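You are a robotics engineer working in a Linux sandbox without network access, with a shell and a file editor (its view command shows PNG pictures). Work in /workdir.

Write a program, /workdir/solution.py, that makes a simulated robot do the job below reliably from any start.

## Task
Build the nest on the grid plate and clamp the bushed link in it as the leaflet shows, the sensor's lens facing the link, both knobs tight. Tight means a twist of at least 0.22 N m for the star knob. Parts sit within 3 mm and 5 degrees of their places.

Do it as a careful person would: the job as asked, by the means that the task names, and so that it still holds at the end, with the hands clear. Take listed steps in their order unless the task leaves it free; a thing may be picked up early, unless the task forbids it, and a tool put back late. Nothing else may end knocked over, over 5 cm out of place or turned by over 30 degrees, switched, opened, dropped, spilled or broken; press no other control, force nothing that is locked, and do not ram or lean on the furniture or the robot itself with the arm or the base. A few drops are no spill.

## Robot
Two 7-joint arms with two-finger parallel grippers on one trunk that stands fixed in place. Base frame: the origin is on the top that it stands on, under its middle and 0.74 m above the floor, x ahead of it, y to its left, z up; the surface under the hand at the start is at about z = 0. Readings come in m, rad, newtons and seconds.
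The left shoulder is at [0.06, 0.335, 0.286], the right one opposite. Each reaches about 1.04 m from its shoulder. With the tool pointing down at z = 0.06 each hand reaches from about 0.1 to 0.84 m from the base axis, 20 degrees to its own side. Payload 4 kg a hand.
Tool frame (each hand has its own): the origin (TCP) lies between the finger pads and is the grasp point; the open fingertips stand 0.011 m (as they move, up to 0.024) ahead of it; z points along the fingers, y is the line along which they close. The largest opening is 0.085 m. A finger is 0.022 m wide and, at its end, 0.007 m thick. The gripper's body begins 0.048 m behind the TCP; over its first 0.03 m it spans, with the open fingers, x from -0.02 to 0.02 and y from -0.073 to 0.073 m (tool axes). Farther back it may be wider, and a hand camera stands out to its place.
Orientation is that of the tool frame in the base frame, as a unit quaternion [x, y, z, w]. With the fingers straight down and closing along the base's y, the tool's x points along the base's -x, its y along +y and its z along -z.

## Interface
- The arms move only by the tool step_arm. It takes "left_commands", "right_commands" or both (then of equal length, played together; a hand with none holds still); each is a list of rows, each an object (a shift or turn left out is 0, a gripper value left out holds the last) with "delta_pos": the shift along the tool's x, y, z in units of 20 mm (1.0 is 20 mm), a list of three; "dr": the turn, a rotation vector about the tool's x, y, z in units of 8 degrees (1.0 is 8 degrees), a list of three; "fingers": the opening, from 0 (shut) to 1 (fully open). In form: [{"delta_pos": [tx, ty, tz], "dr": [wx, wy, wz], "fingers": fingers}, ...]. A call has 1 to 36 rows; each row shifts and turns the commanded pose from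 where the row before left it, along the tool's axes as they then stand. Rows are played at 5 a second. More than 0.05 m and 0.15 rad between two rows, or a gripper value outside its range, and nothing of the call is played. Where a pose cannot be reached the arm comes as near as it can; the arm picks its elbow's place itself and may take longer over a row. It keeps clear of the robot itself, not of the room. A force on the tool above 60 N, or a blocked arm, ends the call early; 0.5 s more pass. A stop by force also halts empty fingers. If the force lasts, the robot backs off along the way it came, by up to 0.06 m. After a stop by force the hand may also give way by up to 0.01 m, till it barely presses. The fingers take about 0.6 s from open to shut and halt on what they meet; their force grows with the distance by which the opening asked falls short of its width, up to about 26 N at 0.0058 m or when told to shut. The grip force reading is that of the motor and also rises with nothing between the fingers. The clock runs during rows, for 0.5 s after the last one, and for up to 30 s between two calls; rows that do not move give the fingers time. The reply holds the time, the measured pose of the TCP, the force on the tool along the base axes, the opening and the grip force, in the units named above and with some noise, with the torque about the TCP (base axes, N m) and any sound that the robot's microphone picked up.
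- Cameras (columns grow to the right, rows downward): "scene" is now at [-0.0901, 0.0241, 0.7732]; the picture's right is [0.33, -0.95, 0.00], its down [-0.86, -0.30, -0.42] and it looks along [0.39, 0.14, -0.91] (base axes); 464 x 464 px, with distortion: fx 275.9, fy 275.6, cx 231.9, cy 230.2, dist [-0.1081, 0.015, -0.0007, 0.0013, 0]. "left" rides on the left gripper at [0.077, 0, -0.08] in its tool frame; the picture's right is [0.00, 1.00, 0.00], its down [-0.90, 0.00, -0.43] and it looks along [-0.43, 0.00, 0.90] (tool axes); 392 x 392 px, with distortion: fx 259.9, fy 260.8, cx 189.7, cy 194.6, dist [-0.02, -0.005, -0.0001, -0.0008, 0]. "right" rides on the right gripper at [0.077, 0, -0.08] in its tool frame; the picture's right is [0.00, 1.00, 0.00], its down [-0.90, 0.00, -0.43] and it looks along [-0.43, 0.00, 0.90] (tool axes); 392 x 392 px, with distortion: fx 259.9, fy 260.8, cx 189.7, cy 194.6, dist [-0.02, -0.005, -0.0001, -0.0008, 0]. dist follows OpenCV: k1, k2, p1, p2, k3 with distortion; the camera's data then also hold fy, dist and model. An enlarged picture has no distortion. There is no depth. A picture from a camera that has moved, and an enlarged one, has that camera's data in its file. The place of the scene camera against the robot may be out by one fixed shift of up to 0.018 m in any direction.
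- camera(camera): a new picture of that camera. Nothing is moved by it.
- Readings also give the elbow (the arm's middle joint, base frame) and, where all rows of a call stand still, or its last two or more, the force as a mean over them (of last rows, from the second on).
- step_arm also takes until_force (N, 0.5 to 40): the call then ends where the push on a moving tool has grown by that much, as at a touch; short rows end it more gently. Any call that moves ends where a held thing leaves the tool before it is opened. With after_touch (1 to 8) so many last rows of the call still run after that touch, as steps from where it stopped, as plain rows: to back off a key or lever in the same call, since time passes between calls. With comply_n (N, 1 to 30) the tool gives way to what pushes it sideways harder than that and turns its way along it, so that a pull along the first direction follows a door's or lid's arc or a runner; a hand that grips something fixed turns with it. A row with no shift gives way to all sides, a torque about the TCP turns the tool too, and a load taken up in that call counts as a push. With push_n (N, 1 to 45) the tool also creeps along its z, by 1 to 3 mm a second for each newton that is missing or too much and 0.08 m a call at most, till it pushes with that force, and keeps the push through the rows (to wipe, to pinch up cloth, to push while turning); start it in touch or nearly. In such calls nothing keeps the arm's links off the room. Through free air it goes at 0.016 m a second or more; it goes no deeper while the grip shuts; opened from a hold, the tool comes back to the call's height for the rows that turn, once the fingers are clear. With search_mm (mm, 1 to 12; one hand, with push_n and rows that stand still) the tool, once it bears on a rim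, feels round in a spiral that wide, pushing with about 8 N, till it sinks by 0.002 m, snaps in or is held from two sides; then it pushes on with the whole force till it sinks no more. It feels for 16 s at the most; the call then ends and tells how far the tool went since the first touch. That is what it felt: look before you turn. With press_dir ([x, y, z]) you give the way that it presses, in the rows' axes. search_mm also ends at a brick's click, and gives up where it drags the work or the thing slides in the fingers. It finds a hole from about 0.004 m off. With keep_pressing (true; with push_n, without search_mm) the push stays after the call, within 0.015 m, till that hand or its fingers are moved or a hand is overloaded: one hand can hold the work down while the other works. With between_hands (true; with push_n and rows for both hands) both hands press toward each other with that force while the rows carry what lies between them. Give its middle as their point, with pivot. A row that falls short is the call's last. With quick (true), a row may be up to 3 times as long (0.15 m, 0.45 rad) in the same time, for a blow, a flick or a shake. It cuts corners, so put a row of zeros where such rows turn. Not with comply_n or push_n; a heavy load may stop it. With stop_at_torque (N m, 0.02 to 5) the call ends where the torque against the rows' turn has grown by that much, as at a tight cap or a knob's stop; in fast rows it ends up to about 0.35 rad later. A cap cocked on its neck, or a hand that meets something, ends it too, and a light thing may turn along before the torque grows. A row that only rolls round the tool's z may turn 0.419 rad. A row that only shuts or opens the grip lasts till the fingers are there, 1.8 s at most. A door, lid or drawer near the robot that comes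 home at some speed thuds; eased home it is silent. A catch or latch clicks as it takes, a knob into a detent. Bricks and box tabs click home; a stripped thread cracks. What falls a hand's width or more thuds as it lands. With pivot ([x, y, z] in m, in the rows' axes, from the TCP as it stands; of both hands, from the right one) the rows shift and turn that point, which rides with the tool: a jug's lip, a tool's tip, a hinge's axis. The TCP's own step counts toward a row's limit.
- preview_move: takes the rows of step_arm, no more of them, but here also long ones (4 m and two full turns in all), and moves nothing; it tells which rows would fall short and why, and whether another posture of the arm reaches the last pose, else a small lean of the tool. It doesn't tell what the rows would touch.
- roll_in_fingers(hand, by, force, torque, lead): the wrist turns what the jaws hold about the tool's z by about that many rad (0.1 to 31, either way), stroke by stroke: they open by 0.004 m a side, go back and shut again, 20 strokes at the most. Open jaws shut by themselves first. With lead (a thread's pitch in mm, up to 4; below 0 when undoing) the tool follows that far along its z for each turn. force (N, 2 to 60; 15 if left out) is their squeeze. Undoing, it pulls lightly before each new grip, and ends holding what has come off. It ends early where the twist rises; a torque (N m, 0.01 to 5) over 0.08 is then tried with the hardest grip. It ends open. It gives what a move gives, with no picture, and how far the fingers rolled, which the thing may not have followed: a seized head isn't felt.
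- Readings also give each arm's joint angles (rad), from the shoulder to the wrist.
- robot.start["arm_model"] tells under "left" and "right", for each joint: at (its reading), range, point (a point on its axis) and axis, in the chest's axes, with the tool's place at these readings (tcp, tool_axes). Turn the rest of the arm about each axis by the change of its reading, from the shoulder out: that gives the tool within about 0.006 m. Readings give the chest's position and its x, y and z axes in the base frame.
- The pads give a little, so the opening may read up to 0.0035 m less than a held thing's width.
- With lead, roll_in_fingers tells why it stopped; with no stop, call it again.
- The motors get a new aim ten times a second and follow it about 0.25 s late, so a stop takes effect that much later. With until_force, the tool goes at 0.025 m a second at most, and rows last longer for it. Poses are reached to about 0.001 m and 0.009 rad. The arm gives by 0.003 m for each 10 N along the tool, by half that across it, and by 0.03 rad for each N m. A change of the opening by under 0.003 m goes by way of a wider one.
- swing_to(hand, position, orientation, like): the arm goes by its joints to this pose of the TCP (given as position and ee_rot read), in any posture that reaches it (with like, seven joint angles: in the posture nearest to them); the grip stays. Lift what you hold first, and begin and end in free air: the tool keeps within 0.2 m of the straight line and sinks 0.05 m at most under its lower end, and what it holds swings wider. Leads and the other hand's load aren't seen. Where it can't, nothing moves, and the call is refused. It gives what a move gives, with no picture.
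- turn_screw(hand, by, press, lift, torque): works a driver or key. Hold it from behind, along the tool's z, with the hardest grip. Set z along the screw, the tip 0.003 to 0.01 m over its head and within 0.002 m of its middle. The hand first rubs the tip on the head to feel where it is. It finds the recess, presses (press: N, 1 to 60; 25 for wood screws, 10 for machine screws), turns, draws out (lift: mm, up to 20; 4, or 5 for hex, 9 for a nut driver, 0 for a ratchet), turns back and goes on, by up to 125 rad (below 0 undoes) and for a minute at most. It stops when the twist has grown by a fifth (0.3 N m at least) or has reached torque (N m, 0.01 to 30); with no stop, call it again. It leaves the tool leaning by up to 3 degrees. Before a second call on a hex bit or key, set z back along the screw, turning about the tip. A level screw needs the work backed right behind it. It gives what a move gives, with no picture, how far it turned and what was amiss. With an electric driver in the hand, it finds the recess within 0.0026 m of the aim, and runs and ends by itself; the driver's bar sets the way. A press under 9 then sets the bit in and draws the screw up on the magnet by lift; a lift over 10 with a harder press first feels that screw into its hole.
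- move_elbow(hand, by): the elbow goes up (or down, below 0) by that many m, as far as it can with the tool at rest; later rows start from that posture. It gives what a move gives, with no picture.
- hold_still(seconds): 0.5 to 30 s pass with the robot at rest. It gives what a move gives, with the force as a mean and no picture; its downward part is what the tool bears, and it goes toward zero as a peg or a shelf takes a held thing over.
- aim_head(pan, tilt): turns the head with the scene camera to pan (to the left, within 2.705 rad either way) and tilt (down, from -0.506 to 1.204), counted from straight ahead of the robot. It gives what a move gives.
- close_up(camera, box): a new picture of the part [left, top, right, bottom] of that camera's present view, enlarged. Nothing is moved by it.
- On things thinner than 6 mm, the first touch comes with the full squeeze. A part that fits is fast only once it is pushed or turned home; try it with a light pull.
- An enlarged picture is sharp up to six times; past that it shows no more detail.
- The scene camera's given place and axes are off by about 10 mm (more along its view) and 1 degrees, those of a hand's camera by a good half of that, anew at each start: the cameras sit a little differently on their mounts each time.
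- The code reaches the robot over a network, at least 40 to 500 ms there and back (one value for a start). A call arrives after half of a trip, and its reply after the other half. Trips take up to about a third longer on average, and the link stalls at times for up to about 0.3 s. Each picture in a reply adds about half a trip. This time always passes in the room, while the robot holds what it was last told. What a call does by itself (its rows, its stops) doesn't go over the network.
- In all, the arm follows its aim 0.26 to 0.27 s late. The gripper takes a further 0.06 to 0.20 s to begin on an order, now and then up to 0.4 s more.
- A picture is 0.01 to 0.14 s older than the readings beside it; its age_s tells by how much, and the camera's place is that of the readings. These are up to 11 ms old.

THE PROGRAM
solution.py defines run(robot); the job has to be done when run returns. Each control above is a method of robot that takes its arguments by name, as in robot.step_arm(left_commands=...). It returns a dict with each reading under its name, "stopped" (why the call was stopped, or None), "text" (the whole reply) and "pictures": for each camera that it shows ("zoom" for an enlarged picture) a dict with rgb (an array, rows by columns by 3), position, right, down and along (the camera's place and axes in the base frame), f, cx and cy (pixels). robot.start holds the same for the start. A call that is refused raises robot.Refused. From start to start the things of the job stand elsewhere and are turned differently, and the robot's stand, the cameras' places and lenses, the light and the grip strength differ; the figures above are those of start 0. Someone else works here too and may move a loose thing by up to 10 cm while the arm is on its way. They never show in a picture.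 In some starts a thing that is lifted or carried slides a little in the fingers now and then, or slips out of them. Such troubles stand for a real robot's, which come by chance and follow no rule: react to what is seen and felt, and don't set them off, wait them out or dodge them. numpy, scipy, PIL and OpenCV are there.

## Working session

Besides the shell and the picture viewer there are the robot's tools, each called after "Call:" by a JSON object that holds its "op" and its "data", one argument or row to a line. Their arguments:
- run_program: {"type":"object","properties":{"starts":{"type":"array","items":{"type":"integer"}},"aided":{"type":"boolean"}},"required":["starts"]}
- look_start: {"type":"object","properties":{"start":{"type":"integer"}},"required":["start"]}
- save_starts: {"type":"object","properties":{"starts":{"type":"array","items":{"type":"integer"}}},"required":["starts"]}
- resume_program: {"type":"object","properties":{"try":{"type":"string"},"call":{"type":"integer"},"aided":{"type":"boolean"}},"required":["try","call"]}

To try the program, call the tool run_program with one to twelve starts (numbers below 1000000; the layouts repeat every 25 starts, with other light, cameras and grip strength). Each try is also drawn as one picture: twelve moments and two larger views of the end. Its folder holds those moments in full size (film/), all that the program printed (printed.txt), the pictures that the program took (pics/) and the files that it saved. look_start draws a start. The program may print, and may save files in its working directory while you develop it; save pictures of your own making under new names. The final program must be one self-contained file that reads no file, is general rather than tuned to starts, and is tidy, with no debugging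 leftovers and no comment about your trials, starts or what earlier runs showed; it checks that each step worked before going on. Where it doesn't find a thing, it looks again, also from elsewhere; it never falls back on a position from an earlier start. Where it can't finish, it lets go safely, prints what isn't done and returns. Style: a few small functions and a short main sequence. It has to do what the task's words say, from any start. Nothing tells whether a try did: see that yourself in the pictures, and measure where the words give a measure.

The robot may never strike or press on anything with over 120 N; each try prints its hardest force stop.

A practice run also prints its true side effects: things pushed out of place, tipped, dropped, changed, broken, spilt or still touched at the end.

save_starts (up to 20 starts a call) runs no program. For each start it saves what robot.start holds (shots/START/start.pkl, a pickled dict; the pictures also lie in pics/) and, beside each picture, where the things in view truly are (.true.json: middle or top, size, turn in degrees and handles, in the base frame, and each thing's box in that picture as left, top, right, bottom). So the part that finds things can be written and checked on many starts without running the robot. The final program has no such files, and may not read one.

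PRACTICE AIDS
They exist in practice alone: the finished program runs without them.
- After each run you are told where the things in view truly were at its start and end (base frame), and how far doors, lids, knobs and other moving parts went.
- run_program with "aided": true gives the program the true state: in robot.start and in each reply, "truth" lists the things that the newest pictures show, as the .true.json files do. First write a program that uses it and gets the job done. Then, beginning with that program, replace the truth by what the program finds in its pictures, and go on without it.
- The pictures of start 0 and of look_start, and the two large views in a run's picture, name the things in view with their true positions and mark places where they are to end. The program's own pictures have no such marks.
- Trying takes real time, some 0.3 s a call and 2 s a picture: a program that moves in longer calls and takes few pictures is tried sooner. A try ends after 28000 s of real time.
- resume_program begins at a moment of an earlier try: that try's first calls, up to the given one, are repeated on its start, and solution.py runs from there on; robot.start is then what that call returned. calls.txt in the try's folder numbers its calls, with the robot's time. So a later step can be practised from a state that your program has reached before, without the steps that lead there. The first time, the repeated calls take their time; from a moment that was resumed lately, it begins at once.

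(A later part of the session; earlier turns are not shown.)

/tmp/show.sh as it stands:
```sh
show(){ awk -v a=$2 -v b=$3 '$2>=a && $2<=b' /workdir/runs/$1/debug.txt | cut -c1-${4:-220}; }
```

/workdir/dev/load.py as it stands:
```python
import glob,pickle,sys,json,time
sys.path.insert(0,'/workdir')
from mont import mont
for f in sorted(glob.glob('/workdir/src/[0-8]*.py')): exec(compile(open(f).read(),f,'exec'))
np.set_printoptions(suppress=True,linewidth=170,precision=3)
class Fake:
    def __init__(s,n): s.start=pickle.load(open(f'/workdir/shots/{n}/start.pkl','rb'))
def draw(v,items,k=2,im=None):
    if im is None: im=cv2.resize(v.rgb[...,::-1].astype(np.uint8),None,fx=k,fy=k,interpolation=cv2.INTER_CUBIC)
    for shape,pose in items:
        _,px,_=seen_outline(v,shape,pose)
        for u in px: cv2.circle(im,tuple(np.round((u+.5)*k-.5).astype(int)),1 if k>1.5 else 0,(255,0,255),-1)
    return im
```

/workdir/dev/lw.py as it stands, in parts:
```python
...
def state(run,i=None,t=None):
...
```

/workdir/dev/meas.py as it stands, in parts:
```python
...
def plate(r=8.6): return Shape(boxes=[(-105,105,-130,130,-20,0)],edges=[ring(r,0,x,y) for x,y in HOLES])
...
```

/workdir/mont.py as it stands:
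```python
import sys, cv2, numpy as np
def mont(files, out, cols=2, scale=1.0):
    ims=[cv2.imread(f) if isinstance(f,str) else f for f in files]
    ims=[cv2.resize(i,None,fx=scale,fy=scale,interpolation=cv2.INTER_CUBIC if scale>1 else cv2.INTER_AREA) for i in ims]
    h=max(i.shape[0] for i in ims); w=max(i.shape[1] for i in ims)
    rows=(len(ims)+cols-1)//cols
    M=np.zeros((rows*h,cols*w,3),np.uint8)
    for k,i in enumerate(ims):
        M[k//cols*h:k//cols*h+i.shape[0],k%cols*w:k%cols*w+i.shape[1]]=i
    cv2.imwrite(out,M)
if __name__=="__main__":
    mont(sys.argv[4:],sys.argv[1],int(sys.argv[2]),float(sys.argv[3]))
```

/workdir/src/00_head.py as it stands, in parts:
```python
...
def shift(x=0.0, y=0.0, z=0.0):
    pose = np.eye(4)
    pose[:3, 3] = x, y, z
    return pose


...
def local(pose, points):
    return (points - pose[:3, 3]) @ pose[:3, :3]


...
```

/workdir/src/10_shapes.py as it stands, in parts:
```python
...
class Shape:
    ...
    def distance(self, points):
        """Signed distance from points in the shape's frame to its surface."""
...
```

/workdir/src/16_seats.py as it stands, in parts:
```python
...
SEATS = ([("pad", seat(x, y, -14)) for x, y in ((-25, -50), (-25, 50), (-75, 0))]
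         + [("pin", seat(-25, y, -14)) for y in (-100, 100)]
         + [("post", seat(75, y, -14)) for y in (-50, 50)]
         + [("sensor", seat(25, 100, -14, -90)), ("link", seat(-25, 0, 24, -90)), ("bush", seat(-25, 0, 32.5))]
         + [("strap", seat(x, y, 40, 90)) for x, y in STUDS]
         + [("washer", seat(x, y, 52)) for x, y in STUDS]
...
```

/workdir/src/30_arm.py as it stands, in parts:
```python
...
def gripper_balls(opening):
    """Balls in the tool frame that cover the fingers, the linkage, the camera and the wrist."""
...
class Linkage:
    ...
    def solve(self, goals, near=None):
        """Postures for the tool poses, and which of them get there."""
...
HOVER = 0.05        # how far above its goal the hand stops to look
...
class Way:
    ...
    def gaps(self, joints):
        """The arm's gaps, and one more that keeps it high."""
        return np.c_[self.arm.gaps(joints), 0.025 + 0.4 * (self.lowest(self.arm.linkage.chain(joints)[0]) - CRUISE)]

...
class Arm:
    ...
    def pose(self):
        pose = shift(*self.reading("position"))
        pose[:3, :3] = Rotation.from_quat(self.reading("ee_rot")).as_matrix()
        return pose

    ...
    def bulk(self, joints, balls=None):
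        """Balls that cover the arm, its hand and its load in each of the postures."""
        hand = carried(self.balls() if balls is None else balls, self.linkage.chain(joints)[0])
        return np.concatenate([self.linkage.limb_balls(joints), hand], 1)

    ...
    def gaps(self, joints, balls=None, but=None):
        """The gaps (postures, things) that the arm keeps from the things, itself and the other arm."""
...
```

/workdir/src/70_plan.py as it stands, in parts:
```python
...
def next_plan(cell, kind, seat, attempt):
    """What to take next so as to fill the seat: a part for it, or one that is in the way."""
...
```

```bash
cd /workdir && . /tmp/show.sh; show 017_start21 340 660 240 | grep -v "inhand" | head -130; sed -n '/swing_to/p' runs/017_start21/calls.txt | sed -n '60,70p' | cut -c1-300
```

```text
  520   342  69 > misfit  post[405.1  99.9  45.1] l0 h0  []
  520   342  69     refit 0.84 post[404.9 100.7  44.4] l0 h-0 d [ 0.1  0.6 -0.7] dh -0.0
  520   342  69 NOTE A post is in its place.
  520   342  69 > next_plan  post  0
  522   342  69 < next_plan plan post[132.1 337.8  27. ] l0 h0 right cost 3.7 hold 0.3 slant 30 w20 open 30
  522   342  69 > take  plan post[132.1 337.8  27. ] l0 h0 right cost 3.7 hold 0.3 slant 30 w20 open 30
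  532   355  69       #191 swing_to {} [140.4 157.3 711.4] F [-0.6, 0.5, -0.1] open 29.7 None
  537   360  69       #192 swing_to {} [260.  262.3 409.5] F [-0.8, 0.1, 0.6] open 29.7 None
  542   366  69       #193 swing_to {} [331.1 217.1 117.9] F [-0.4, 0.2, -0.7] open 29.7 None
  544   368  69       #194 swing_to {} [138.4 338.2 103.6] F [0.0, -1.0, -0.7] open 29.7 None
  544   368  69   travel right [0.139 0.338 0.104] off 0.6 dt 26.0 
  544   368  69 > sight  right post[132.1 337.8  27. ] l0 h0
  547   368  71     refit 0.56 post[131.5 337.8  27. ] l0 h0 d [-0.5 -0.   0. ] dh 0.0
  547   368  71 study right [] []
  548   368  72     refit 0.56 post[131.6 337.8  27. ] l0 h0 d [-0.5 -0.   0. ] dh 0.0
  549   370  72       #198 step_arm {} [139.2 338.2 102.7] F [0.0, 0.0, -0.6] open 29.7 None
  551   371  72       #199 step_arm {'until_force': 5} [138.9 337.9  86.7] F [0.6, -0.1, -0.1] open 29.7 None
  551   372  72       #200 step_arm {} [138.8 337.8  86.5] F [-0.5, 0.5, -0.4] open 29.7 None
  553   374  72       #201 step_arm {} [138.9 337.7 119.1] F [0.3, -0.3, -0.7] open 29.7 None
  553   374  72 NOTE Another go at the post: the fingers did not close on the post
  553   374  72 > search 
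  557   377  72   travel right [0.197 0.29  0.206] off 0.2 dt 2.8 dq 0.01
  563   378  74 study right [post[132.3 337.7  27. ] l0 h0] []
  563   378  74 > suspects  right []
  563   378  74 < suspects []
  563   378  74 > next_plan  post  1
  565   378  74 < next_plan plan post[132.3 337.7  27. ] l0 h0 left cost 5.1 hold 0.4 slant 40 w20 open 30
  565   378  74 > take  plan post[132.3 337.7  27. ] l0 h0 left cost 5.1 hold 0.4 slant 40 w20 open 30
  569   384  74       #206 swing_to {} [499.   22.9 224.7] F [-0.2, -0.2, 0.2] open 85.1 None
  571   387  74       #207 swing_to {} [ 543.3 -331.6  233.1] F [-0.1, -0.5, 0.3] open 85.1 None
  574   389  74       #208 swing_to {} [ 364.6 -581.8  233.3] F [0.5, -0.7, 0.1] open 85.1 None
  576   392  74       #209 swing_to {} [ 113.8 -627.3  222.6] F [0.4, 0.1, 0.2] open 85.1 None
  577   393  74       #210 step_arm {} [114.1 627.3 222.5] F [-0.9, 0.0, -0.5] open 29.5 None
  580   396  74       #211 swing_to {} [202.2 472.9 134.9] F [-0.1, -0.6, -0.3] open 29.5 None
  582   397  74       #213 swing_to {} [187.3 394.6 111.5] F [0.2, -0.2, -0.4] open 29.5 None
  584   398  74       #215 swing_to {} [166.9 363.6 105.4] F [0.7, 0.5, -0.1] open 29.5 None
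  584   398  74 NOTE Another go at the post: swing_to was refused: it found no way there; nothing moved
  584   398  74 > next_plan  post  2
  591   398  74 < next_plan plan post[132.3 337.7  27. ] l0 h0 left cost 8.7 hold 0.4 slant 40 w20 open 30
  591   398  74 > take  plan post[132.3 337.7  27. ] l0 h0 left cost 8.7 hold 0.4 slant 40 w20 open 30
  595   398  74 NOTE Another go at the post: swing_to was refused: it found no way there; nothing moved
  595   398  74 > next_plan  post  3
  602   398  74 < next_plan plan post[132.3 337.7  27. ] l0 h0 right cost 9.3 hold 0.3 slant 30 w20 open 30
  602   398  74 > take  plan post[132.3 337.7  27. ] l0 h0 right cost 9.3 hold 0.3 slant 30 w20 open 30
  609   413  74       #218 swing_to {} [166.6 363.5 120.7] F [-0.1, -0.6, 0.2] open 29.5 None
  610   415  74       #219 swing_to {} [198.7 493.1 152.8] F [0.6, 0.7, -0.5] open 29.5 None
  613   417  74       #220 swing_to {} [113.6 627.3 223.4] F [-0.1, 0.3, 0.7] open 29.5 None
  614   418  74       #221 step_arm {} [ 113.8 -627.8  222.7] F [0.7, 0.6, -0.8] open 30.3 None
  619   422  74       #222 swing_to {} [ 336.6 -526.   285.7] F [0.5, -0.5, 0.0] open 30.3 None
  622   425  74       #223 swing_to {} [ 404.3 -323.8  367.5] F [0.3, -0.4, 0.7] open 30.3 None
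  626   430  74       #224 swing_to {} [457.9  62.8 315.1] F [0.0, 0.8, 0.8] open 30.3 None
  628   433  74       #226 swing_to {} [331.3 244.5 219.9] F [0.9, -0.3, 0.0] open 30.3 None
  630   434  74       #228 swing_to {} [239.5 304.2 163.5] F [-0.4, -0.1, 0.0] open 30.3 None
  632   436  74       #230 swing_to {} [189.5 322.9 133.7] F [-0.2, -0.1, -0.1] open 30.3 None
  632   436  74 NOTE Another go at the post: swing_to was refused: it found no way there; nothing moved
  632   436  74 > next_plan  post  4
  641   436  74 < next_plan plan post[132.3 337.7  27. ] l0 h0 right cost 10.7 hold 1.7 slant 50 w20 open 30
  641   436  74 > take  plan post[132.3 337.7  27. ] l0 h0 right cost 10.7 hold 1.7 slant 50 w20 open 30
  653   450  74       #233 swing_to {} [164.  328.2 113.5] F [0.4, 0.3, -0.2] open 30.3 None
  656   454  74       #235 swing_to {} [153.6 331.1 107.2] F [0.8, -0.5, -1.3] open 30.3 None
  657   454  74 NOTE Another go at the post: swing_to was refused: it found no way there; nothing moved
  657   454  74 > next_plan  post  5
  669   454  74 < next_plan plan post[132.3 337.7  27. ] l0 h0 left cost 12.1 hold 0.4 slant 40 w20 open 30
  669   454  74 > take  plan post[132.3 337.7  27. ] l0 h0 left cost 12.1 hold 0.4 slant 40 w20 open 30
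  678   466  74       #239 swing_to {} [487.7  83.  147.6] F [-0.5, -0.3, 0.1] open 30.3 None
  681   468  74       #240 swing_to {} [ 564.6 -289.3  184.3] F [0.1, 0.6, 0.2] open 30.3 None
  683   470  74       #241 swing_to {} [ 387.2 -571.5  212.1] F [-0.3, 0.2, 0.9] open 30.3 None
  686   473  74       #242 swing_to {} [ 113.7 -627.9  222.3] F [0.1, -0.9, 0.6] open 30.3 None
  688   476  74       #243 swing_to {} [218.5 453.4 134.9] F [-1.0, 0.5, -0.7] open 29.5 None
  690   478  74       #245 swing_to {} [194.1 375.2 111.6] F [-0.6, -0.6, -0.2] open 29.5 None
  692   479  74       #247 swing_to {} [169.2 349.9 105.2] F [0.7, 0.8, 0.6] open 29.5 None
  692   479  74 NOTE Another go at the post: swing_to was refused: it found no way there; nothing moved
  692   479  74 > next_plan  post  6
  703   479  74 < next_plan plan post[132.3 337.7  27. ] l0 h0 left cost 13.7 hold 3.1 slant 40 w20 open 30
  703   479  74 > take  plan post[132.3 337.7  27. ] l0 h0 left cost 13.7 hold 3.1 slant 40 w20 open 30
  711   491  74       #250 swing_to {} [151.3 351.7 103.3] F [-0.7, 0.0, -1.0] open 29.5 None
  713   492  74       #252 swing_to {} [145.9 350.4 102.7] F [-0.6, -0.3, 0.0] open 29.5 None
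  713   492  74 NOTE Another go at the post: swing_to was refused: it found no way there; nothing moved
  713   492  74 > next_plan  post  7
  721   492  74 < next_plan plan post[132.3 337.7  27. ] l0 h0 right cost 14.2 hold 1.8 slant 30 w20 open 30
  721   492  74 > take  plan post[132.3 337.7  27. ] l0 h0 right cost 14.2 hold 1.8 slant 30 w20 open 30
  729   503  74       #254 swing_to {} [114.2 627.8 222.9] F [0.8, 0.5, 0.3] open 29.5 None
  734   508  74       #255 swing_to {} [ 432.7 -586.2  301. ] F [-0.2, 1.1, -0.1] open 30.3 None
  737   512  74       #256 swing_to {} [ 653.7 -313.5  443. ] F [-0.6, -0.7, 0.4] open 30.3 None
  740   515  74       #257 swing_to {} [542.1 105.9 279.4] F [0.0, -1.1, 0.4] open 30.3 None
  741   516  74       #259 swing_to {} [366.1 258.4 191.8] F [-0.3, 0.1, 0.2] open 30.3 None
  743   518  74       #261 swing_to {} [258.5 306.9 146. ] F [-0.8, -0.6, -0.7] open 30.3 None
  743   518  74 NOTE Another go at the post: swing_to was refused: it found no way there; nothing moved
  743   518  74 > next_plan  post  8
  753   518  74 < next_plan plan post[132.3 337.7  27. ] l0 h0 right cost 15.9 hold 2.0 slant 50 w20 open 30
  753   518  74 > take  plan post[132.3 337.7  27. ] l0 h0 right cost 15.9 hold 2.0 slant 50 w20 open 30
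  765   534  74       #264 swing_to {} [199.  326.9 117.9] F [0.8, 0.3, 0.0] open 30.3 None
  768   537  74       #266 swing_to {} [170.9 332.6 106.4] F [-0.5, -0.8, 0.3] open 30.3 None
  770   539  74       #268 swing_to {} [158.  333.4 101. ] F [-0.4, 0.1, 0.1] open 30.3 None
  772   541  74       #270 swing_to {} [151.2 334.2  99.2] F [0.4, -0.1, -0.5] open 30.3 None
  773   542  74       #272 swing_to {} [148.2 334.3  97.8] F [-0.2, -0.1, -0.1] open 30.3 None
  773   542  74 NOTE Another go at the post: swing_to was refused: it found no way there; nothing moved
  773   542  74 > next_plan  post  9
  784   542  74 < next_plan plan post[132.3 337.7  27. ] l0 h0 left cost 16.8 hold 3.1 slant 40 w20 open 30
  784   542  74 > take  plan post[132.3 337.7  27. ] l0 h0 left cost 16.8 hold 3.1 slant 40 w20 open 30
  795   556  74       #274 swing_to {} [ 393.8 -128.5  179.9] F [0.5, -0.1, 0.1] open 30.3 None
  798   559  74       #275 swing_to {} [ 377.3 -468.5  199.9] F [-0.4, 0.4, 0.0] open 30.3 None
  800   563  74       #276 swing_to {} [ 113.6 -627.8  222.6] F [0.3, -0.1, 0.5] open 30.3 None
  804   566  74       #277 swing_to {} [227.8 441.7 135.1] F [-0.3, 0.3, -0.7] open 29.5 None
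  806   568  74       #279 swing_to {} [199.3 362.8 111.9] F [-0.7, -0.3, -0.5] open 29.5 None
  807   570  74       #281 swing_to {} [173.8 339.7 105.6] F [-0.1, 0.0, 0.2] open 29.5 None
  808   571  74       #283 swing_to {} [159.1 333.5 104. ] F [0.1, -0.4, 0.7] open 29.5 None
  809   571  74 NOTE Another go at the post: swing_to was refused: it found no way there; nothing moved
  809   571  74 > next_plan  post  10
  819   571  74 < next_plan plan post[132.3 337.7  27. ] l0 h0 left cost 18.3 hold 1.9 slant 40 w20 open 30
  819   571  74 > take  plan post[132.3 337.7  27. ] l0 h0 left cost 18.3 hold 1.9 slant 40 w20 open 30
  827   582  74       #286 swing_to {} [146.4 340.4  98.4] F [0.3, 0.2, -0.1] open 29.5 None
  828   584  74       #288 swing_to {} [143.9 342.4  96.1] F [-0.2, -0.7, -0.4] open 29.5 None
  829   584  74 NOTE Another go at the post: swing_to was refused: it found no way there; nothing moved
  829   584  74 > next_plan  post  11
  839   584  74 < next_plan plan post[132.3 337.7  27. ] l0 h0 right cost 18.9 hold 0.3 slant 30 w20 open 30
  839   584  74 > take  plan post[132.3 337.7  27. ] l0 h0 right cost 18.9 hold 0.3 slant 30 w20 open 30
  847   596  74       #290 swing_to {} [202.8 476.1 132.1] F [-0.8, -0.1, -0.3] open 29.5 None
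  849   598  74       #291 swing_to {} [113.4 628.1 222.7] F [-1.0, 0.6, -0.5] open 29.5 None
  853   602  74       #292 swing_to {} [ 418.  -510.5  264.3] F [-0.6, 0.3, 0.7] open 30.3 None
  856   605  74       #293 swing_to {} [496.1 -85.9 326.3] F [0.3, 0.1, 0.9] open 30.3 None
  860   610  74       #294 swing_to {} [395.5 172.2 223. ] F [-0.1, -0.4, 0.5] open 30.3 None
  864   614  74       #295 swing_to {} [139.  337.7 103.7] F [-0.3, 0.3, 0.2] open 30.3 None
  864   614  74   travel right [0.139 0.338 0.104] off 0.3 dt 16.5 
  864   614  74 > sight  right post[132.3 337.7  27. ] l0 h0
  866   614  76     refit 0.55 post[132.1 338.   27. ] l0 h0 d [-0.2  0.3  0. ] dh 0.0
  866   614  76 study right [] []
  867   614  77     refit 0.55 post[132.4 337.9  27. ] l0 h0 d [0.1 0.2 0. ] dh 0.0
  869   616  77       #299 step_arm {} [138.7 337.7  83.9] F [-0.3, 0.6, 1.1] open 30.3 None
  871   619  77       #300 step_arm {'until_force': 5} [139.1 337.7  53.4] F [-0.2, 0.0, -1.1] open 30.3 None
153 286.2 s swing_to
154 288.9 s swing_to
155 290.4 s swing_to
163 299.4 s swing_to
164 301.5 s swing_to
165 302.6 s swing_to
173 315.1 s swing_to
174 321.6 s swing_to
182 330.9 s swing_to
183 333.1 s swing_to
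184 334.2 s swing_to
```

```bash
cd /workdir && grep -n "def failure_costs" -A12 src/*.py; cat > /tmp/pb.py <<'EOF'
exec(open('dev/load.py').read()); exec(open('dev/lw.py').read())
cell,d,i=state('017_start21',i=73)
post=[p for p in cell.parts if p.kind=='post' and not p.placed][0]; print(post.middle, cell.readings['head pan, tilt'])
seat=[cell.plate.pose@p for k,p in SEATS if k=='post'][1]
for a in cell.arms:
    outward = a.linkage.axes[0, 2] * np.sign(a.linkage.points[0, 1])
    a.rest=np.array([outward * np.radians(80), 0.1, 0, 2.05, 0, 1.0, 0])
    print(a.linkage.points.round(3))
for attempt in range(1,9):
    plan=next_plan(cell,'post',seat,attempt)
    arm=plan.arm; goal=post.pose@plan.hold.pose
    print(attempt,arm.side,'cost %.1f'%plan.cost,goal[:3,3].round(3),goal[:3,2].round(2),goal[:3,1].round(2))
    for h in (0,.05):
        J,ok=arm.linkage.solve(shift(z=h)@goal)
        b=arm.bulk(J,gripper_balls(plan.hold.opening))[0]
        sh=cell.fixtures[3]
        g=sh.shape.distance(local(sh.pose,b[:,:3]))-b[:,3]
        k=np.argsort(g)[:4]
        print('   ',h,J.round(2),(arm.gaps(J,gripper_balls(plan.hold.opening))[0,[1,2,3,4,-2,-1]]*1000).round(0),[(int(q),round(g[q]*1000),(b[q]*1000).round(0).tolist()) for q in k[:2]])
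    arm.failures.append(shift(z=HOVER)@goal)
EOF
OMP_NUM_THREADS=1 python3 /tmp/pb.py
```

```text
src/55_calib.py:39:def failure_costs(arm, poses):
src/55_calib.py-40-    """Costs that steer the arm away from tool poses like those that did not work."""
src/55_calib.py-41-    costs = np.zeros(len(poses))
src/55_calib.py-42-    for failure in arm.failures:
src/55_calib.py-43-        turned = np.sum((poses[:, :3, :3] - failure[:3, :3]) ** 2, (1, 2)) / 2
src/55_calib.py-44-        nearness = np.exp(-np.sum((poses[:, :3, 3] - failure[:3, 3]) ** 2, 1) / 0.08 ** 2)
src/55_calib.py-45-        costs += nearness * (2 + 4 * np.exp(-turned / 0.5 ** 2))
src/55_calib.py-46-    return costs
src/55_calib.py-47-
src/55_calib.py-48-
src/55_calib.py-49-def fit_mount(views, mount, plate, plate_spreads, reaches):
src/55_calib.py-50-    """Fits the camera's mount and the plate's pose to the holes in all the views."""
src/55_calib.py-51-    def poses_of(numbers):Traceback (most recent call last):
  File "/tmp/pb.py", line 3, in <module>
    post=[p for p in cell.parts if p.kind=='post' and not p.placed][0]; print(post.middle, cell.readings['head pan, tilt'])
         ~~~~~~~~~~~~~~~~~~~~~~~~~~~~~~~~~~~~~~~~~~~~~~~~~~~~~~~~~~^^^
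IndexError: list index out of range
```

```bash
cd /workdir && sed -i 's/i=73/i=74/' /tmp/pb.py && OMP_NUM_THREADS=1 python3 /tmp/pb.py
```

```text
[0.132 0.338 0.027] [0.225, 1.121]
[[0.06  0.33  0.158]
 [0.062 0.335 0.286]
 [0.123 0.324 0.487]
 [0.186 0.301 0.686]
 [0.377 0.385 0.692]
 [0.472 0.43  0.696]
 [0.472 0.43  0.528]]
[[ 0.06  -0.33   0.158]
 [ 0.057 -0.334  0.286]
 [ 0.147 -0.421  0.455]
 [ 0.24  -0.498  0.627]
 [ 0.411 -0.389  0.58 ]
 [ 0.499 -0.336  0.554]
 [ 0.499 -0.336  0.386]]
1 right cost 3.6 [0.139 0.336 0.054] [-0.48  0.13 -0.87] [-0.26 -0.97  0.  ]
    0 [[ 1.16  1.16 -0.16  0.87 -0.41  1.19 -1.32]] [ 45.  45.   3.  45. 342.  54.] [(26, 3, [112.0, 320.0, 38.0, 0.0]), (21, 3, [113.0, 323.0, 38.0, 0.0])]
    0.05 [[ 1.17  1.09 -0.15  0.84 -0.41  1.28 -1.37]] [ 45.  45.   3.  45. 345.  22.] [(26, 3, [112.0, 320.0, 88.0, 0.0]), (21, 3, [113.0, 323.0, 88.0, 0.0])]
2 left cost 4.8 [0.141 0.34  0.052] [-0.62 -0.17 -0.77] [ 0.26 -0.97  0.  ]
    0 [[-0.24  0.71 -0.01  2.41 -0.03  0.71 -0.01]] [ 45.  45.   7.  45.  92. 530.] [(0, -103, [59.0, 335.0, 286.0, 58.0]), (1, -62, [97.0, 344.0, 331.0, 58.0])]
    0.05 [[-0.23  0.54 -0.01  2.4  -0.03  0.9  -0.01]] [ 45.  45.   7.  45.  59. 530.] [(0, -103, [59.0, 335.0, 286.0, 58.0]), (1, -56, [89.0, 342.0, 337.0, 58.0])]
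3 right cost 7.1 [0.139 0.338 0.054] [-0.5   0.   -0.87] [-0. -1.  0.]
    0 [[ 1.2   1.29 -0.13  0.54 -0.37  1.49 -1.19]] [ 45.  45.   8.  45. 366.  54.] [(16, 8, [118.0, 323.0, 38.0, 0.0]), (21, 8, [118.0, 319.0, 38.0, 0.0])]
    0.05 [[ 1.21  1.24 -0.13  0.5  -0.37  1.58 -1.23]] [ 45.  45.   8.  45. 364.  23.] [(16, 8, [118.0, 323.0, 88.0, 0.0]), (21, 8, [118.0, 319.0, 88.0, 0.0])]
4 left cost 8.8 [0.141 0.34  0.052] [-0.62 -0.17 -0.77] [ 0.26 -0.97  0.  ]
    0 [[-0.24  0.71 -0.01  2.41 -0.03  0.71 -0.01]] [ 45.  45.   7.  45.  92. 530.] [(0, -103, [59.0, 335.0, 286.0, 58.0]), (1, -62, [97.0, 344.0, 331.0, 58.0])]
    0.05 [[-0.23  0.54 -0.01  2.4  -0.03  0.9  -0.01]] [ 45.  45.   7.  45.  59. 530.] [(0, -103, [59.0, 335.0, 286.0, 58.0]), (1, -56, [89.0, 342.0, 337.0, 58.0])]
5 right cost 10.0 [0.142 0.335 0.051] [-0.74  0.2  -0.64] [0.26 0.97 0.  ]
    0 [[ 1.02  1.31 -0.24  0.78 -0.64  1.33  2.02]] [ 45.  45.   3.  45. 350.  49.] [(134, 3, [112.0, 320.0, 44.0, 0.0]), (129, 3, [113.0, 323.0, 44.0, 0.0])]
    0.05 [[ 1.02  1.23 -0.23  0.79 -0.65  1.38  1.97]] [ 45.  45.   3.  45. 350.  19.] [(134, 3, [112.0, 320.0, 94.0, 0.0]), (129, 3, [113.0, 323.0, 94.0, 0.0])]
6 left cost 11.8 [0.141 0.335 0.052] [-0.62  0.17 -0.77] [-0.26 -0.97  0.  ]
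    0 [[0.18 0.71 0.03 2.42 0.08 0.7  0.03]] [ 45.  45.   3.  45.  90. 526.] [(0, -103, [61.0, 335.0, 286.0, 58.0]), (1, -62, [100.0, 328.0, 331.0, 58.0])]
    0.05 [[0.17 0.54 0.02 2.41 0.08 0.9  0.04]] [ 45.  45.   3.  45.  57. 528.] [(0, -103, [61.0, 335.0, 286.0, 58.0]), (1, -55, [91.0, 330.0, 338.0, 58.0])]
7 right cost 12.5 [0.141 0.335 0.046] [-0.48  0.13 -0.87] [-0.26 -0.97  0.  ]
    0 [[ 1.16  1.17 -0.16  0.87 -0.41  1.18 -1.32]] [ 45.  45.   6.  45. 342.  61.] [(26, 6, [115.0, 319.0, 31.0, 0.0]), (21, 6, [116.0, 323.0, 31.0, 0.0])]
    0.05 [[ 1.16  1.1  -0.15  0.85 -0.41  1.27 -1.36]] [ 45.  45.   6.  45. 344.  28.] [(26, 6, [115.0, 319.0, 81.0, 0.0]), (21, 6, [116.0, 323.0, 81.0, 0.0])]
8 left cost 13.8 [0.143 0.349 0.053] [-0.45 -0.45 -0.77] [ 0.71 -0.71  0.  ]
    0 [[-0.66  0.71 -0.04  2.43 -0.13  0.69 -0.04]] [ 45.  45.   4.  45.  92. 529.] [(0, -103, [57.0, 334.0, 286.0, 58.0]), (1, -62, [88.0, 358.0, 331.0, 58.0])]
    0.05 [[-0.64  0.53 -0.02  2.41 -0.12  0.89 -0.06]] [ 45.  45.   4.  45.  61. 529.] [(0, -103, [57.0, 334.0, 286.0, 58.0]), (1, -55, [81.0, 352.0, 338.0, 58.0])]
```

```bash
cd /workdir && for r in 55 57 59; do echo R $r; sed "s/^for attempt in range(1,9)/cell.fixtures[3].shape=Shape([(0,0,0,335,$r,$r)])\nfor attempt in range(0,5)/" /tmp/pb.py > /tmp/pc.py; OMP_NUM_THREADS=1 python3 /tmp/pc.py | tail -15 | cut -c1-120; done
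```

```text
R 55
0 right cost 5.0 [0.139 0.338 0.054] [-0.5   0.   -0.87] [-0. -1.  0.]
    0 [[ 1.2   1.29 -0.13  0.54 -0.37  1.49 -1.19]] [ 45.  45.   3.  45. 366.  54.] [(16, 3, [118.0, 323.0, 38.0, 0.0]),
    0.05 [[ 1.21  1.24 -0.13  0.5  -0.37  1.58 -1.23]] [ 45.  45.   3.  45. 364.  23.] [(16, 3, [118.0, 323.0, 88.0, 0.0
1 left cost 5.9 [0.144 0.341 0.056] [-0.62 -0.17 -0.77] [ 0.26 -0.97  0.  ]
    0 [[-0.24  0.7  -0.01  2.4  -0.03  0.73 -0.01]] [ 45.  45.   5.  45.  91. 530.] [(0, -107, [59.0, 335.0, 286.0, 58.0
    0.05 [[-0.23  0.53 -0.01  2.39 -0.02  0.93 -0.01]] [ 45.  45.   5.  45.  60. 530.] [(0, -107, [59.0, 335.0, 286.0, 5
2 right cost 9.0 [0.143 0.335 0.051] [-0.48  0.13 -0.87] [-0.26 -0.97  0.  ]
    0 [[ 1.16  1.16 -0.16  0.87 -0.41  1.19 -1.32]] [ 45.  45.   2.  45. 342.  58.] [(26, 2, [116.0, 319.0, 36.0, 0.0]),
    0.05 [[ 1.16  1.1  -0.15  0.84 -0.41  1.28 -1.36]] [ 45.  45.   2.  45. 345.  27.] [(26, 2, [116.0, 319.0, 86.0, 0.0
3 left cost 10.0 [0.144 0.341 0.056] [-0.62 -0.17 -0.77] [ 0.26 -0.97  0.  ]
    0 [[-0.24  0.7  -0.01  2.4  -0.03  0.73 -0.01]] [ 45.  45.   5.  45.  91. 530.] [(0, -107, [59.0, 335.0, 286.0, 58.0
    0.05 [[-0.23  0.53 -0.01  2.39 -0.02  0.93 -0.01]] [ 45.  45.   5.  45.  60. 530.] [(0, -107, [59.0, 335.0, 286.0, 5
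4 right cost 11.7 [0.149 0.333 0.05 ] [-0.74  0.2  -0.64] [0.26 0.97 0.  ]
    0 [[ 1.01  1.31 -0.24  0.77 -0.63  1.34  2.02]] [ 45.  45.   5.  45. 351.  55.] [(134, 5, [119.0, 318.0, 43.0, 0.0])
    0.05 [[ 1.01  1.24 -0.23  0.78 -0.64  1.39  1.97]] [ 45.  45.   5.  45. 351.  25.] [(134, 5, [119.0, 318.0, 93.0, 0.
R 57
0 right cost 5.7 [0.143 0.338 0.051] [-0.5   0.   -0.87] [-0. -1.  0.]
    0 [[ 1.2   1.3  -0.13  0.53 -0.37  1.5  -1.18]] [ 45.  45.   5.  45. 367.  59.] [(16, 5, [122.0, 323.0, 36.0, 0.0]),
    0.05 [[ 1.2   1.25 -0.13  0.48 -0.37  1.58 -1.22]] [ 45.  45.   5.  45. 364.  28.] [(16, 5, [122.0, 323.0, 86.0, 0.0
1 left cost 6.7 [0.144 0.341 0.056] [-0.62 -0.17 -0.77] [ 0.26 -0.97  0.  ]
    0 [[-0.24  0.7  -0.01  2.4  -0.03  0.73 -0.01]] [ 45.  45.   3.  45.  91. 530.] [(0, -107, [59.0, 335.0, 286.0, 58.0
    0.05 [[-0.23  0.53 -0.01  2.39 -0.02  0.93 -0.01]] [ 45.  45.   3.  45.  60. 530.] [(0, -107, [59.0, 335.0, 286.0, 5
2 right cost 9.7 [0.143 0.338 0.051] [-0.5   0.   -0.87] [-0. -1.  0.]
    0 [[ 1.2   1.3  -0.13  0.53 -0.37  1.5  -1.18]] [ 45.  45.   5.  45. 367.  59.] [(16, 5, [122.0, 323.0, 36.0, 0.0]),
    0.05 [[ 1.2   1.25 -0.13  0.48 -0.37  1.58 -1.22]] [ 45.  45.   5.  45. 364.  28.] [(16, 5, [122.0, 323.0, 86.0, 0.0
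3 left cost 10.5 [0.144 0.341 0.049] [-0.62 -0.17 -0.77] [ 0.26 -0.97  0.  ]
    0 [[-0.24  0.73 -0.01  2.4  -0.03  0.71 -0.01]] [ 45.  45.   4.  45.  97. 530.] [(0, -107, [59.0, 335.0, 286.0, 58.0
    0.05 [[-0.23  0.55 -0.01  2.39 -0.02  0.9  -0.01]] [ 45.  45.   4.  45.  64. 530.] [(0, -107, [59.0, 335.0, 286.0, 5
4 right cost 12.7 [0.149 0.333 0.05 ] [-0.74  0.2  -0.64] [0.26 0.97 0.  ]
    0 [[ 1.01  1.31 -0.24  0.77 -0.63  1.34  2.02]] [ 45.  45.   3.  45. 351.  55.] [(134, 3, [119.0, 318.0, 43.0, 0.0])
    0.05 [[ 1.01  1.24 -0.23  0.78 -0.64  1.39  1.97]] [ 45.  45.   3.  45. 351.  25.] [(134, 3, [119.0, 318.0, 93.0, 0.
R 59
0 right cost 6.4 [0.143 0.338 0.051] [-0.5   0.   -0.87] [-0. -1.  0.]
    0 [[ 1.2   1.3  -0.13  0.53 -0.37  1.5  -1.18]] [ 45.  45.   3.  45. 367.  59.] [(16, 3, [122.0, 323.0, 36.0, 0.0]),
    0.05 [[ 1.2   1.25 -0.13  0.48 -0.37  1.58 -1.22]] [ 45.  45.   3.  45. 364.  28.] [(16, 3, [122.0, 323.0, 86.0, 0.0
1 left cost 7.4 [0.147 0.342 0.053] [-0.62 -0.17 -0.77] [ 0.26 -0.97  0.  ]
    0 [[-0.24  0.71 -0.01  2.39 -0.02  0.73 -0.01]] [ 45.  45.   5.  45.  96. 530.] [(0, -107, [59.0, 335.0, 286.0, 58.0
    0.05 [[-0.23  0.54 -0.01  2.38 -0.02  0.92 -0.01]] [ 45.  45.   5.  45.  65. 530.] [(0, -107, [59.0, 335.0, 286.0, 5
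2 right cost 10.5 [0.143 0.338 0.051] [-0.5   0.   -0.87] [-0. -1.  0.]
    0 [[ 1.2   1.3  -0.13  0.53 -0.37  1.5  -1.18]] [ 45.  45.   3.  45. 367.  59.] [(16, 3, [122.0, 323.0, 36.0, 0.0]),
    0.05 [[ 1.2   1.25 -0.13  0.48 -0.37  1.58 -1.22]] [ 45.  45.   3.  45. 364.  28.] [(16, 3, [122.0, 323.0, 86.0, 0.0
3 left cost 11.5 [0.147 0.342 0.053] [-0.62 -0.17 -0.77] [ 0.26 -0.97  0.  ]
    0 [[-0.24  0.71 -0.01  2.39 -0.02  0.73 -0.01]] [ 45.  45.   5.  45.  96. 530.] [(0, -107, [59.0, 335.0, 286.0, 58.0
    0.05 [[-0.23  0.54 -0.01  2.38 -0.02  0.92 -0.01]] [ 45.  45.   5.  45.  65. 530.] [(0, -107, [59.0, 335.0, 286.0, 5
4 right cost 13.7 [0.151 0.333 0.052] [-0.74  0.2  -0.64] [0.26 0.97 0.  ]
    0 [[ 1.    1.31 -0.24  0.77 -0.63  1.35  2.02]] [ 45.  45.   3.  45. 351.  55.] [(134, 3, [121.0, 318.0, 45.0, 0.0])
    0.05 [[ 1.01  1.23 -0.23  0.77 -0.64  1.4   1.97]] [ 45.  45.   3.  45. 351.  26.] [(134, 3, [121.0, 318.0, 95.0, 0.
```

```bash
cd /workdir && cat >> /tmp/pa.py <<'EOF'
print('----- fingers vs shoulder: last good & first bad gap')
L=[]
for o,k,why in rows:
    if o.get('cls') in('own','other'):
        arm=cell.arms[o['side']=='right']; sh=cell.fixtures[3 if o['c'][1]>0 else 4]
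        b=arm.bulk(o['Js'][k-1:k+1],gripper_balls(0.034))
        g=sh.shape.distance(local(sh.pose,b[...,:3]))-b[...,3]; g[:,:5]=1
        q=g[1].argmin()
        small=b[0,:,3]<1e-3; mid=(b[0,:,3]>1e-3)&(b[0,:,3]<.012); big=b[0,:,3]>.012
        L.append((g[1,small].min()*1000,g[1,mid].min()*1000,g[1,big].min()*1000,b[1,q,2]*1000,o['cls'],why[-10:],o['g'][1,-1]*1000))
L.sort(key=lambda x:x[0])
for x in L:
    if x[0]<15: print('%5.1f %5.1f %5.1f z%4.0f %s %s %4.0f'%x)
EOF
OMP_NUM_THREADS=1 python3 /tmp/pa.py | sed -n '/-----/,$p'
```

```text
----- fingers vs shoulder: last good & first bad gap
 -8.9   2.0  -1.5 z  24 other bot's body   36
 -8.6   0.6  -5.5 z  75 other bot's body   -1
 -7.6   0.9 -11.2 z 213 other  other arm  -14
 -5.2   4.9 -13.2 z 222 other  other arm  -13
 -4.6   0.9  24.2 z  64 other bot's body   49
 -4.2  15.7  39.3 z  27 own bot's body  531
 -4.2   3.2  -0.1 z  89 other  other arm    2
 -3.8  -2.2  -5.1 z 159 other bot's body    2
 -3.7   4.4 -12.4 z 215 other bot's body  -15
 -3.5   2.2  -6.8 z 162 other bot's body   19
 -3.2   5.0  25.9 z  93 other bot's body   32
 -2.9  15.7  39.8 z  84 own bot's body  521
 -2.7   9.8  11.6 z 105 other bot's body   -0
 -2.6  15.9  21.0 z  34 other bot's body   66
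 -2.6   7.5  27.4 z  53 other bot's body   58
 -2.5   9.5  40.7 z  88 own bot's body  505
 -2.2   7.8  -1.2 z  84 other bot's body    6
 -2.2  20.9  39.9 z 106 own bot's body  423
 -2.1   6.2  38.4 z  45 own bot's body  507
 -2.0  11.7   5.4 z  28 other bot's body   53
 -2.0   3.8  10.4 z  66 other bot's body   23
 -1.5  20.5  47.4 z  51 own bot's body  523
 -1.4  14.6 -17.1 z 191 other bot's body   10
 -1.4   1.7  11.9 z  75 other bot's body   23
 -1.0  18.7  36.6 z  93 own bot's body  451
 -0.6   3.6 -11.0 z 158 other bot's body    2
 -0.6   9.2   3.6 z  79 other bot's body   13
 -0.5   4.2  35.2 z  38 own bot's body  524
 -0.5  19.7  47.0 z 112 other bot's body   43
  0.1  10.5  40.0 z  94 own bot's body  332
  0.2  20.0  39.7 z  80 own bot's body  521
  0.2  14.5  40.4 z  31 own bot's body  530
  0.5  16.3  16.1 z  57 other bot's body   41
  0.6   7.8  39.9 z  50 own bot's body  522
  0.7  20.1  33.3 z 105 own bot's body  531
  0.7  18.0  44.4 z  96 own bot's body  527
  0.7  20.9  51.2 z  82 own bot's body  530
  1.5  18.9  41.1 z  96 other bot's body   45
  1.6   7.6  -4.1 z 182 other bot's body   15
  2.0  24.6  44.9 z  56 own bot's body  456
  2.4  25.6  18.1 z 103 other bot's body    7
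  2.4  -0.3  14.5 z  77 other bot's body   30
  2.5  25.7  47.7 z  56 own bot's body  529
  2.8   9.1   9.1 z  87 other bot's body   11
  3.0  26.9  51.8 z  49 own bot's body  504
  3.1  19.8  40.0 z 103 own bot's body  526
  3.5  20.7  23.0 z  86 other bot's body   19
  3.6  16.3  11.9 z  38 other bot's body   43
  3.9  27.3  43.8 z  55 own bot's body  530
  3.9   2.5  -8.8 z 282 other  other arm  -33
  4.3  21.5  34.4 z  32 own bot's body  529
  4.4   5.2  -0.6 z 167 other bot's body    4
  4.6   1.5  20.3 z 110 other bot's body   31
  5.2   3.5  36.1 z  73 own bot's body  455
  5.4   9.8  -2.8 z 196 other bot's body    5
  6.3  22.1 -15.6 z 210 other bot's body   -5
  7.2  23.9  37.8 z  45 own bot's body  528
  7.4  -0.2  -0.5 z 226 other bot's body   -5
  7.4   5.1  -9.8 z 218 other bot's body   -6
  7.8   4.8  37.5 z  57 own bot's body  529
  8.3  -2.9  28.3 z 143 own bot's body  280
  8.5   2.2   4.9 z  93 other bot's body   -5
  8.9  12.6  -6.5 z 217 other  other arm  -11
  9.1  23.3 -15.9 z 174 other bot's body   25
  9.9  24.0  -7.0 z 238 other  other arm  -16
 10.3  12.5   1.3 z 168 other bot's body   15
 10.7   2.6 -10.7 z 210 other bot's body   -2
 11.3  -0.5  -4.5 z 218 other  other arm   -2
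 11.4  -0.8  24.8 z  57 other bot's body   66
 12.5   2.4  31.1 z  85 other bot's body   63
 12.8  -3.2   4.9 z 170 other bot's body  -20
 12.9  25.9 -17.2 z 214 other  other arm   -9
 13.3  13.9  -0.2 z 205 other bot's body    2
 13.3  -2.6   7.9 z 150 other bot's body  -15
 13.4  -0.5  22.0 z 116 other bot's body   17
 13.9  24.2  -3.5 z 241 other  other arm  -14
 14.0  -2.2  17.9 z  81 other bot's body   22
 14.1  11.0  -1.0 z 179 other bot's body  -10
 14.3  23.3 -16.2 z 187 other bot's body    7
 14.7  15.9  -4.7 z 210 other bot's body   -7
```

```bash
cd /workdir && for s in 22 23 24 20 28; do echo == $s; cat runs/017_start$s/printed.txt; done; grep -n "left the tool" runs/017_start2[23]/debug.txt | cut -c1-330
```

```text
== 22
383 Another go at the pin: the pin slipped out of the fingers
385 Trying another viewpoint: the left arm was held up: stopped (left hand): the held thing left the tool; the commanded pose is now the measured one
388 The post is no longer where it was.
922 Another go at the bush: the bush sits askew
1574 The nest is built and both knobs are tight.
t 1584.9 real 2377 calls 545
== 23
424 Another go at the pad: the pad needs another grip
774 Another go at the sensor: the sensor slipped out of the fingers
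777 Trying another viewpoint: the left arm was held up: stopped (left hand): the held thing left the tool; the commanded pose is now the measured one
840 Another go at the sensor: the sensor slipped out of the fingers
1772 The nest is built and both knobs are tight.
t 1790.3 real 2476 calls 559
== 24
617 Another go at the link: the link slipped out of the fingers
1344 The nest is built and both knobs are tight.
t 1354.5 real 1978 calls 460
== 20
1166 The nest is built and both knobs are tight.
t 1171.7 real 1597 calls 406
== 28
1163 The nest is built and both knobs are tight.
t 1170.3 real 1768 calls 417
runs/017_start22/debug.txt:175:  608   384  75       #167 swing_to {} [404.4 393.3 217.4] F [0.2, -1.0, 0.2] open 0.1 stopped (left hand): the held thing left the tool; the commanded pose is now the measured one
runs/017_start22/debug.txt:176:  609   385  75 NOTE Trying another viewpoint: the left arm was held up: stopped (left hand): the held thing left the tool; the commanded pose is now the measured one
runs/017_start23/debug.txt:357: 1058   776 106       #286 swing_to {} [159.  591.8 111.6] F [0.3, 0.7, -1.1] open 0.0 stopped (left hand): the held thing left the tool; the commanded pose is now the measured one
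runs/017_start23/debug.txt:358: 1059   777 106 NOTE Trying another viewpoint: the left arm was held up: stopped (left hand): the held thing left the tool; the commanded pose is now the measured one
runs/017_start23/debug.txt:379: 1151   840 113       #304 step_arm {} [162.2 547.4  82.5] F [-0.5, -0.5, 0.2] open 0.2 stopped in row 8 (left hand): the held thing left the tool; the commanded pose is now the measured one
```

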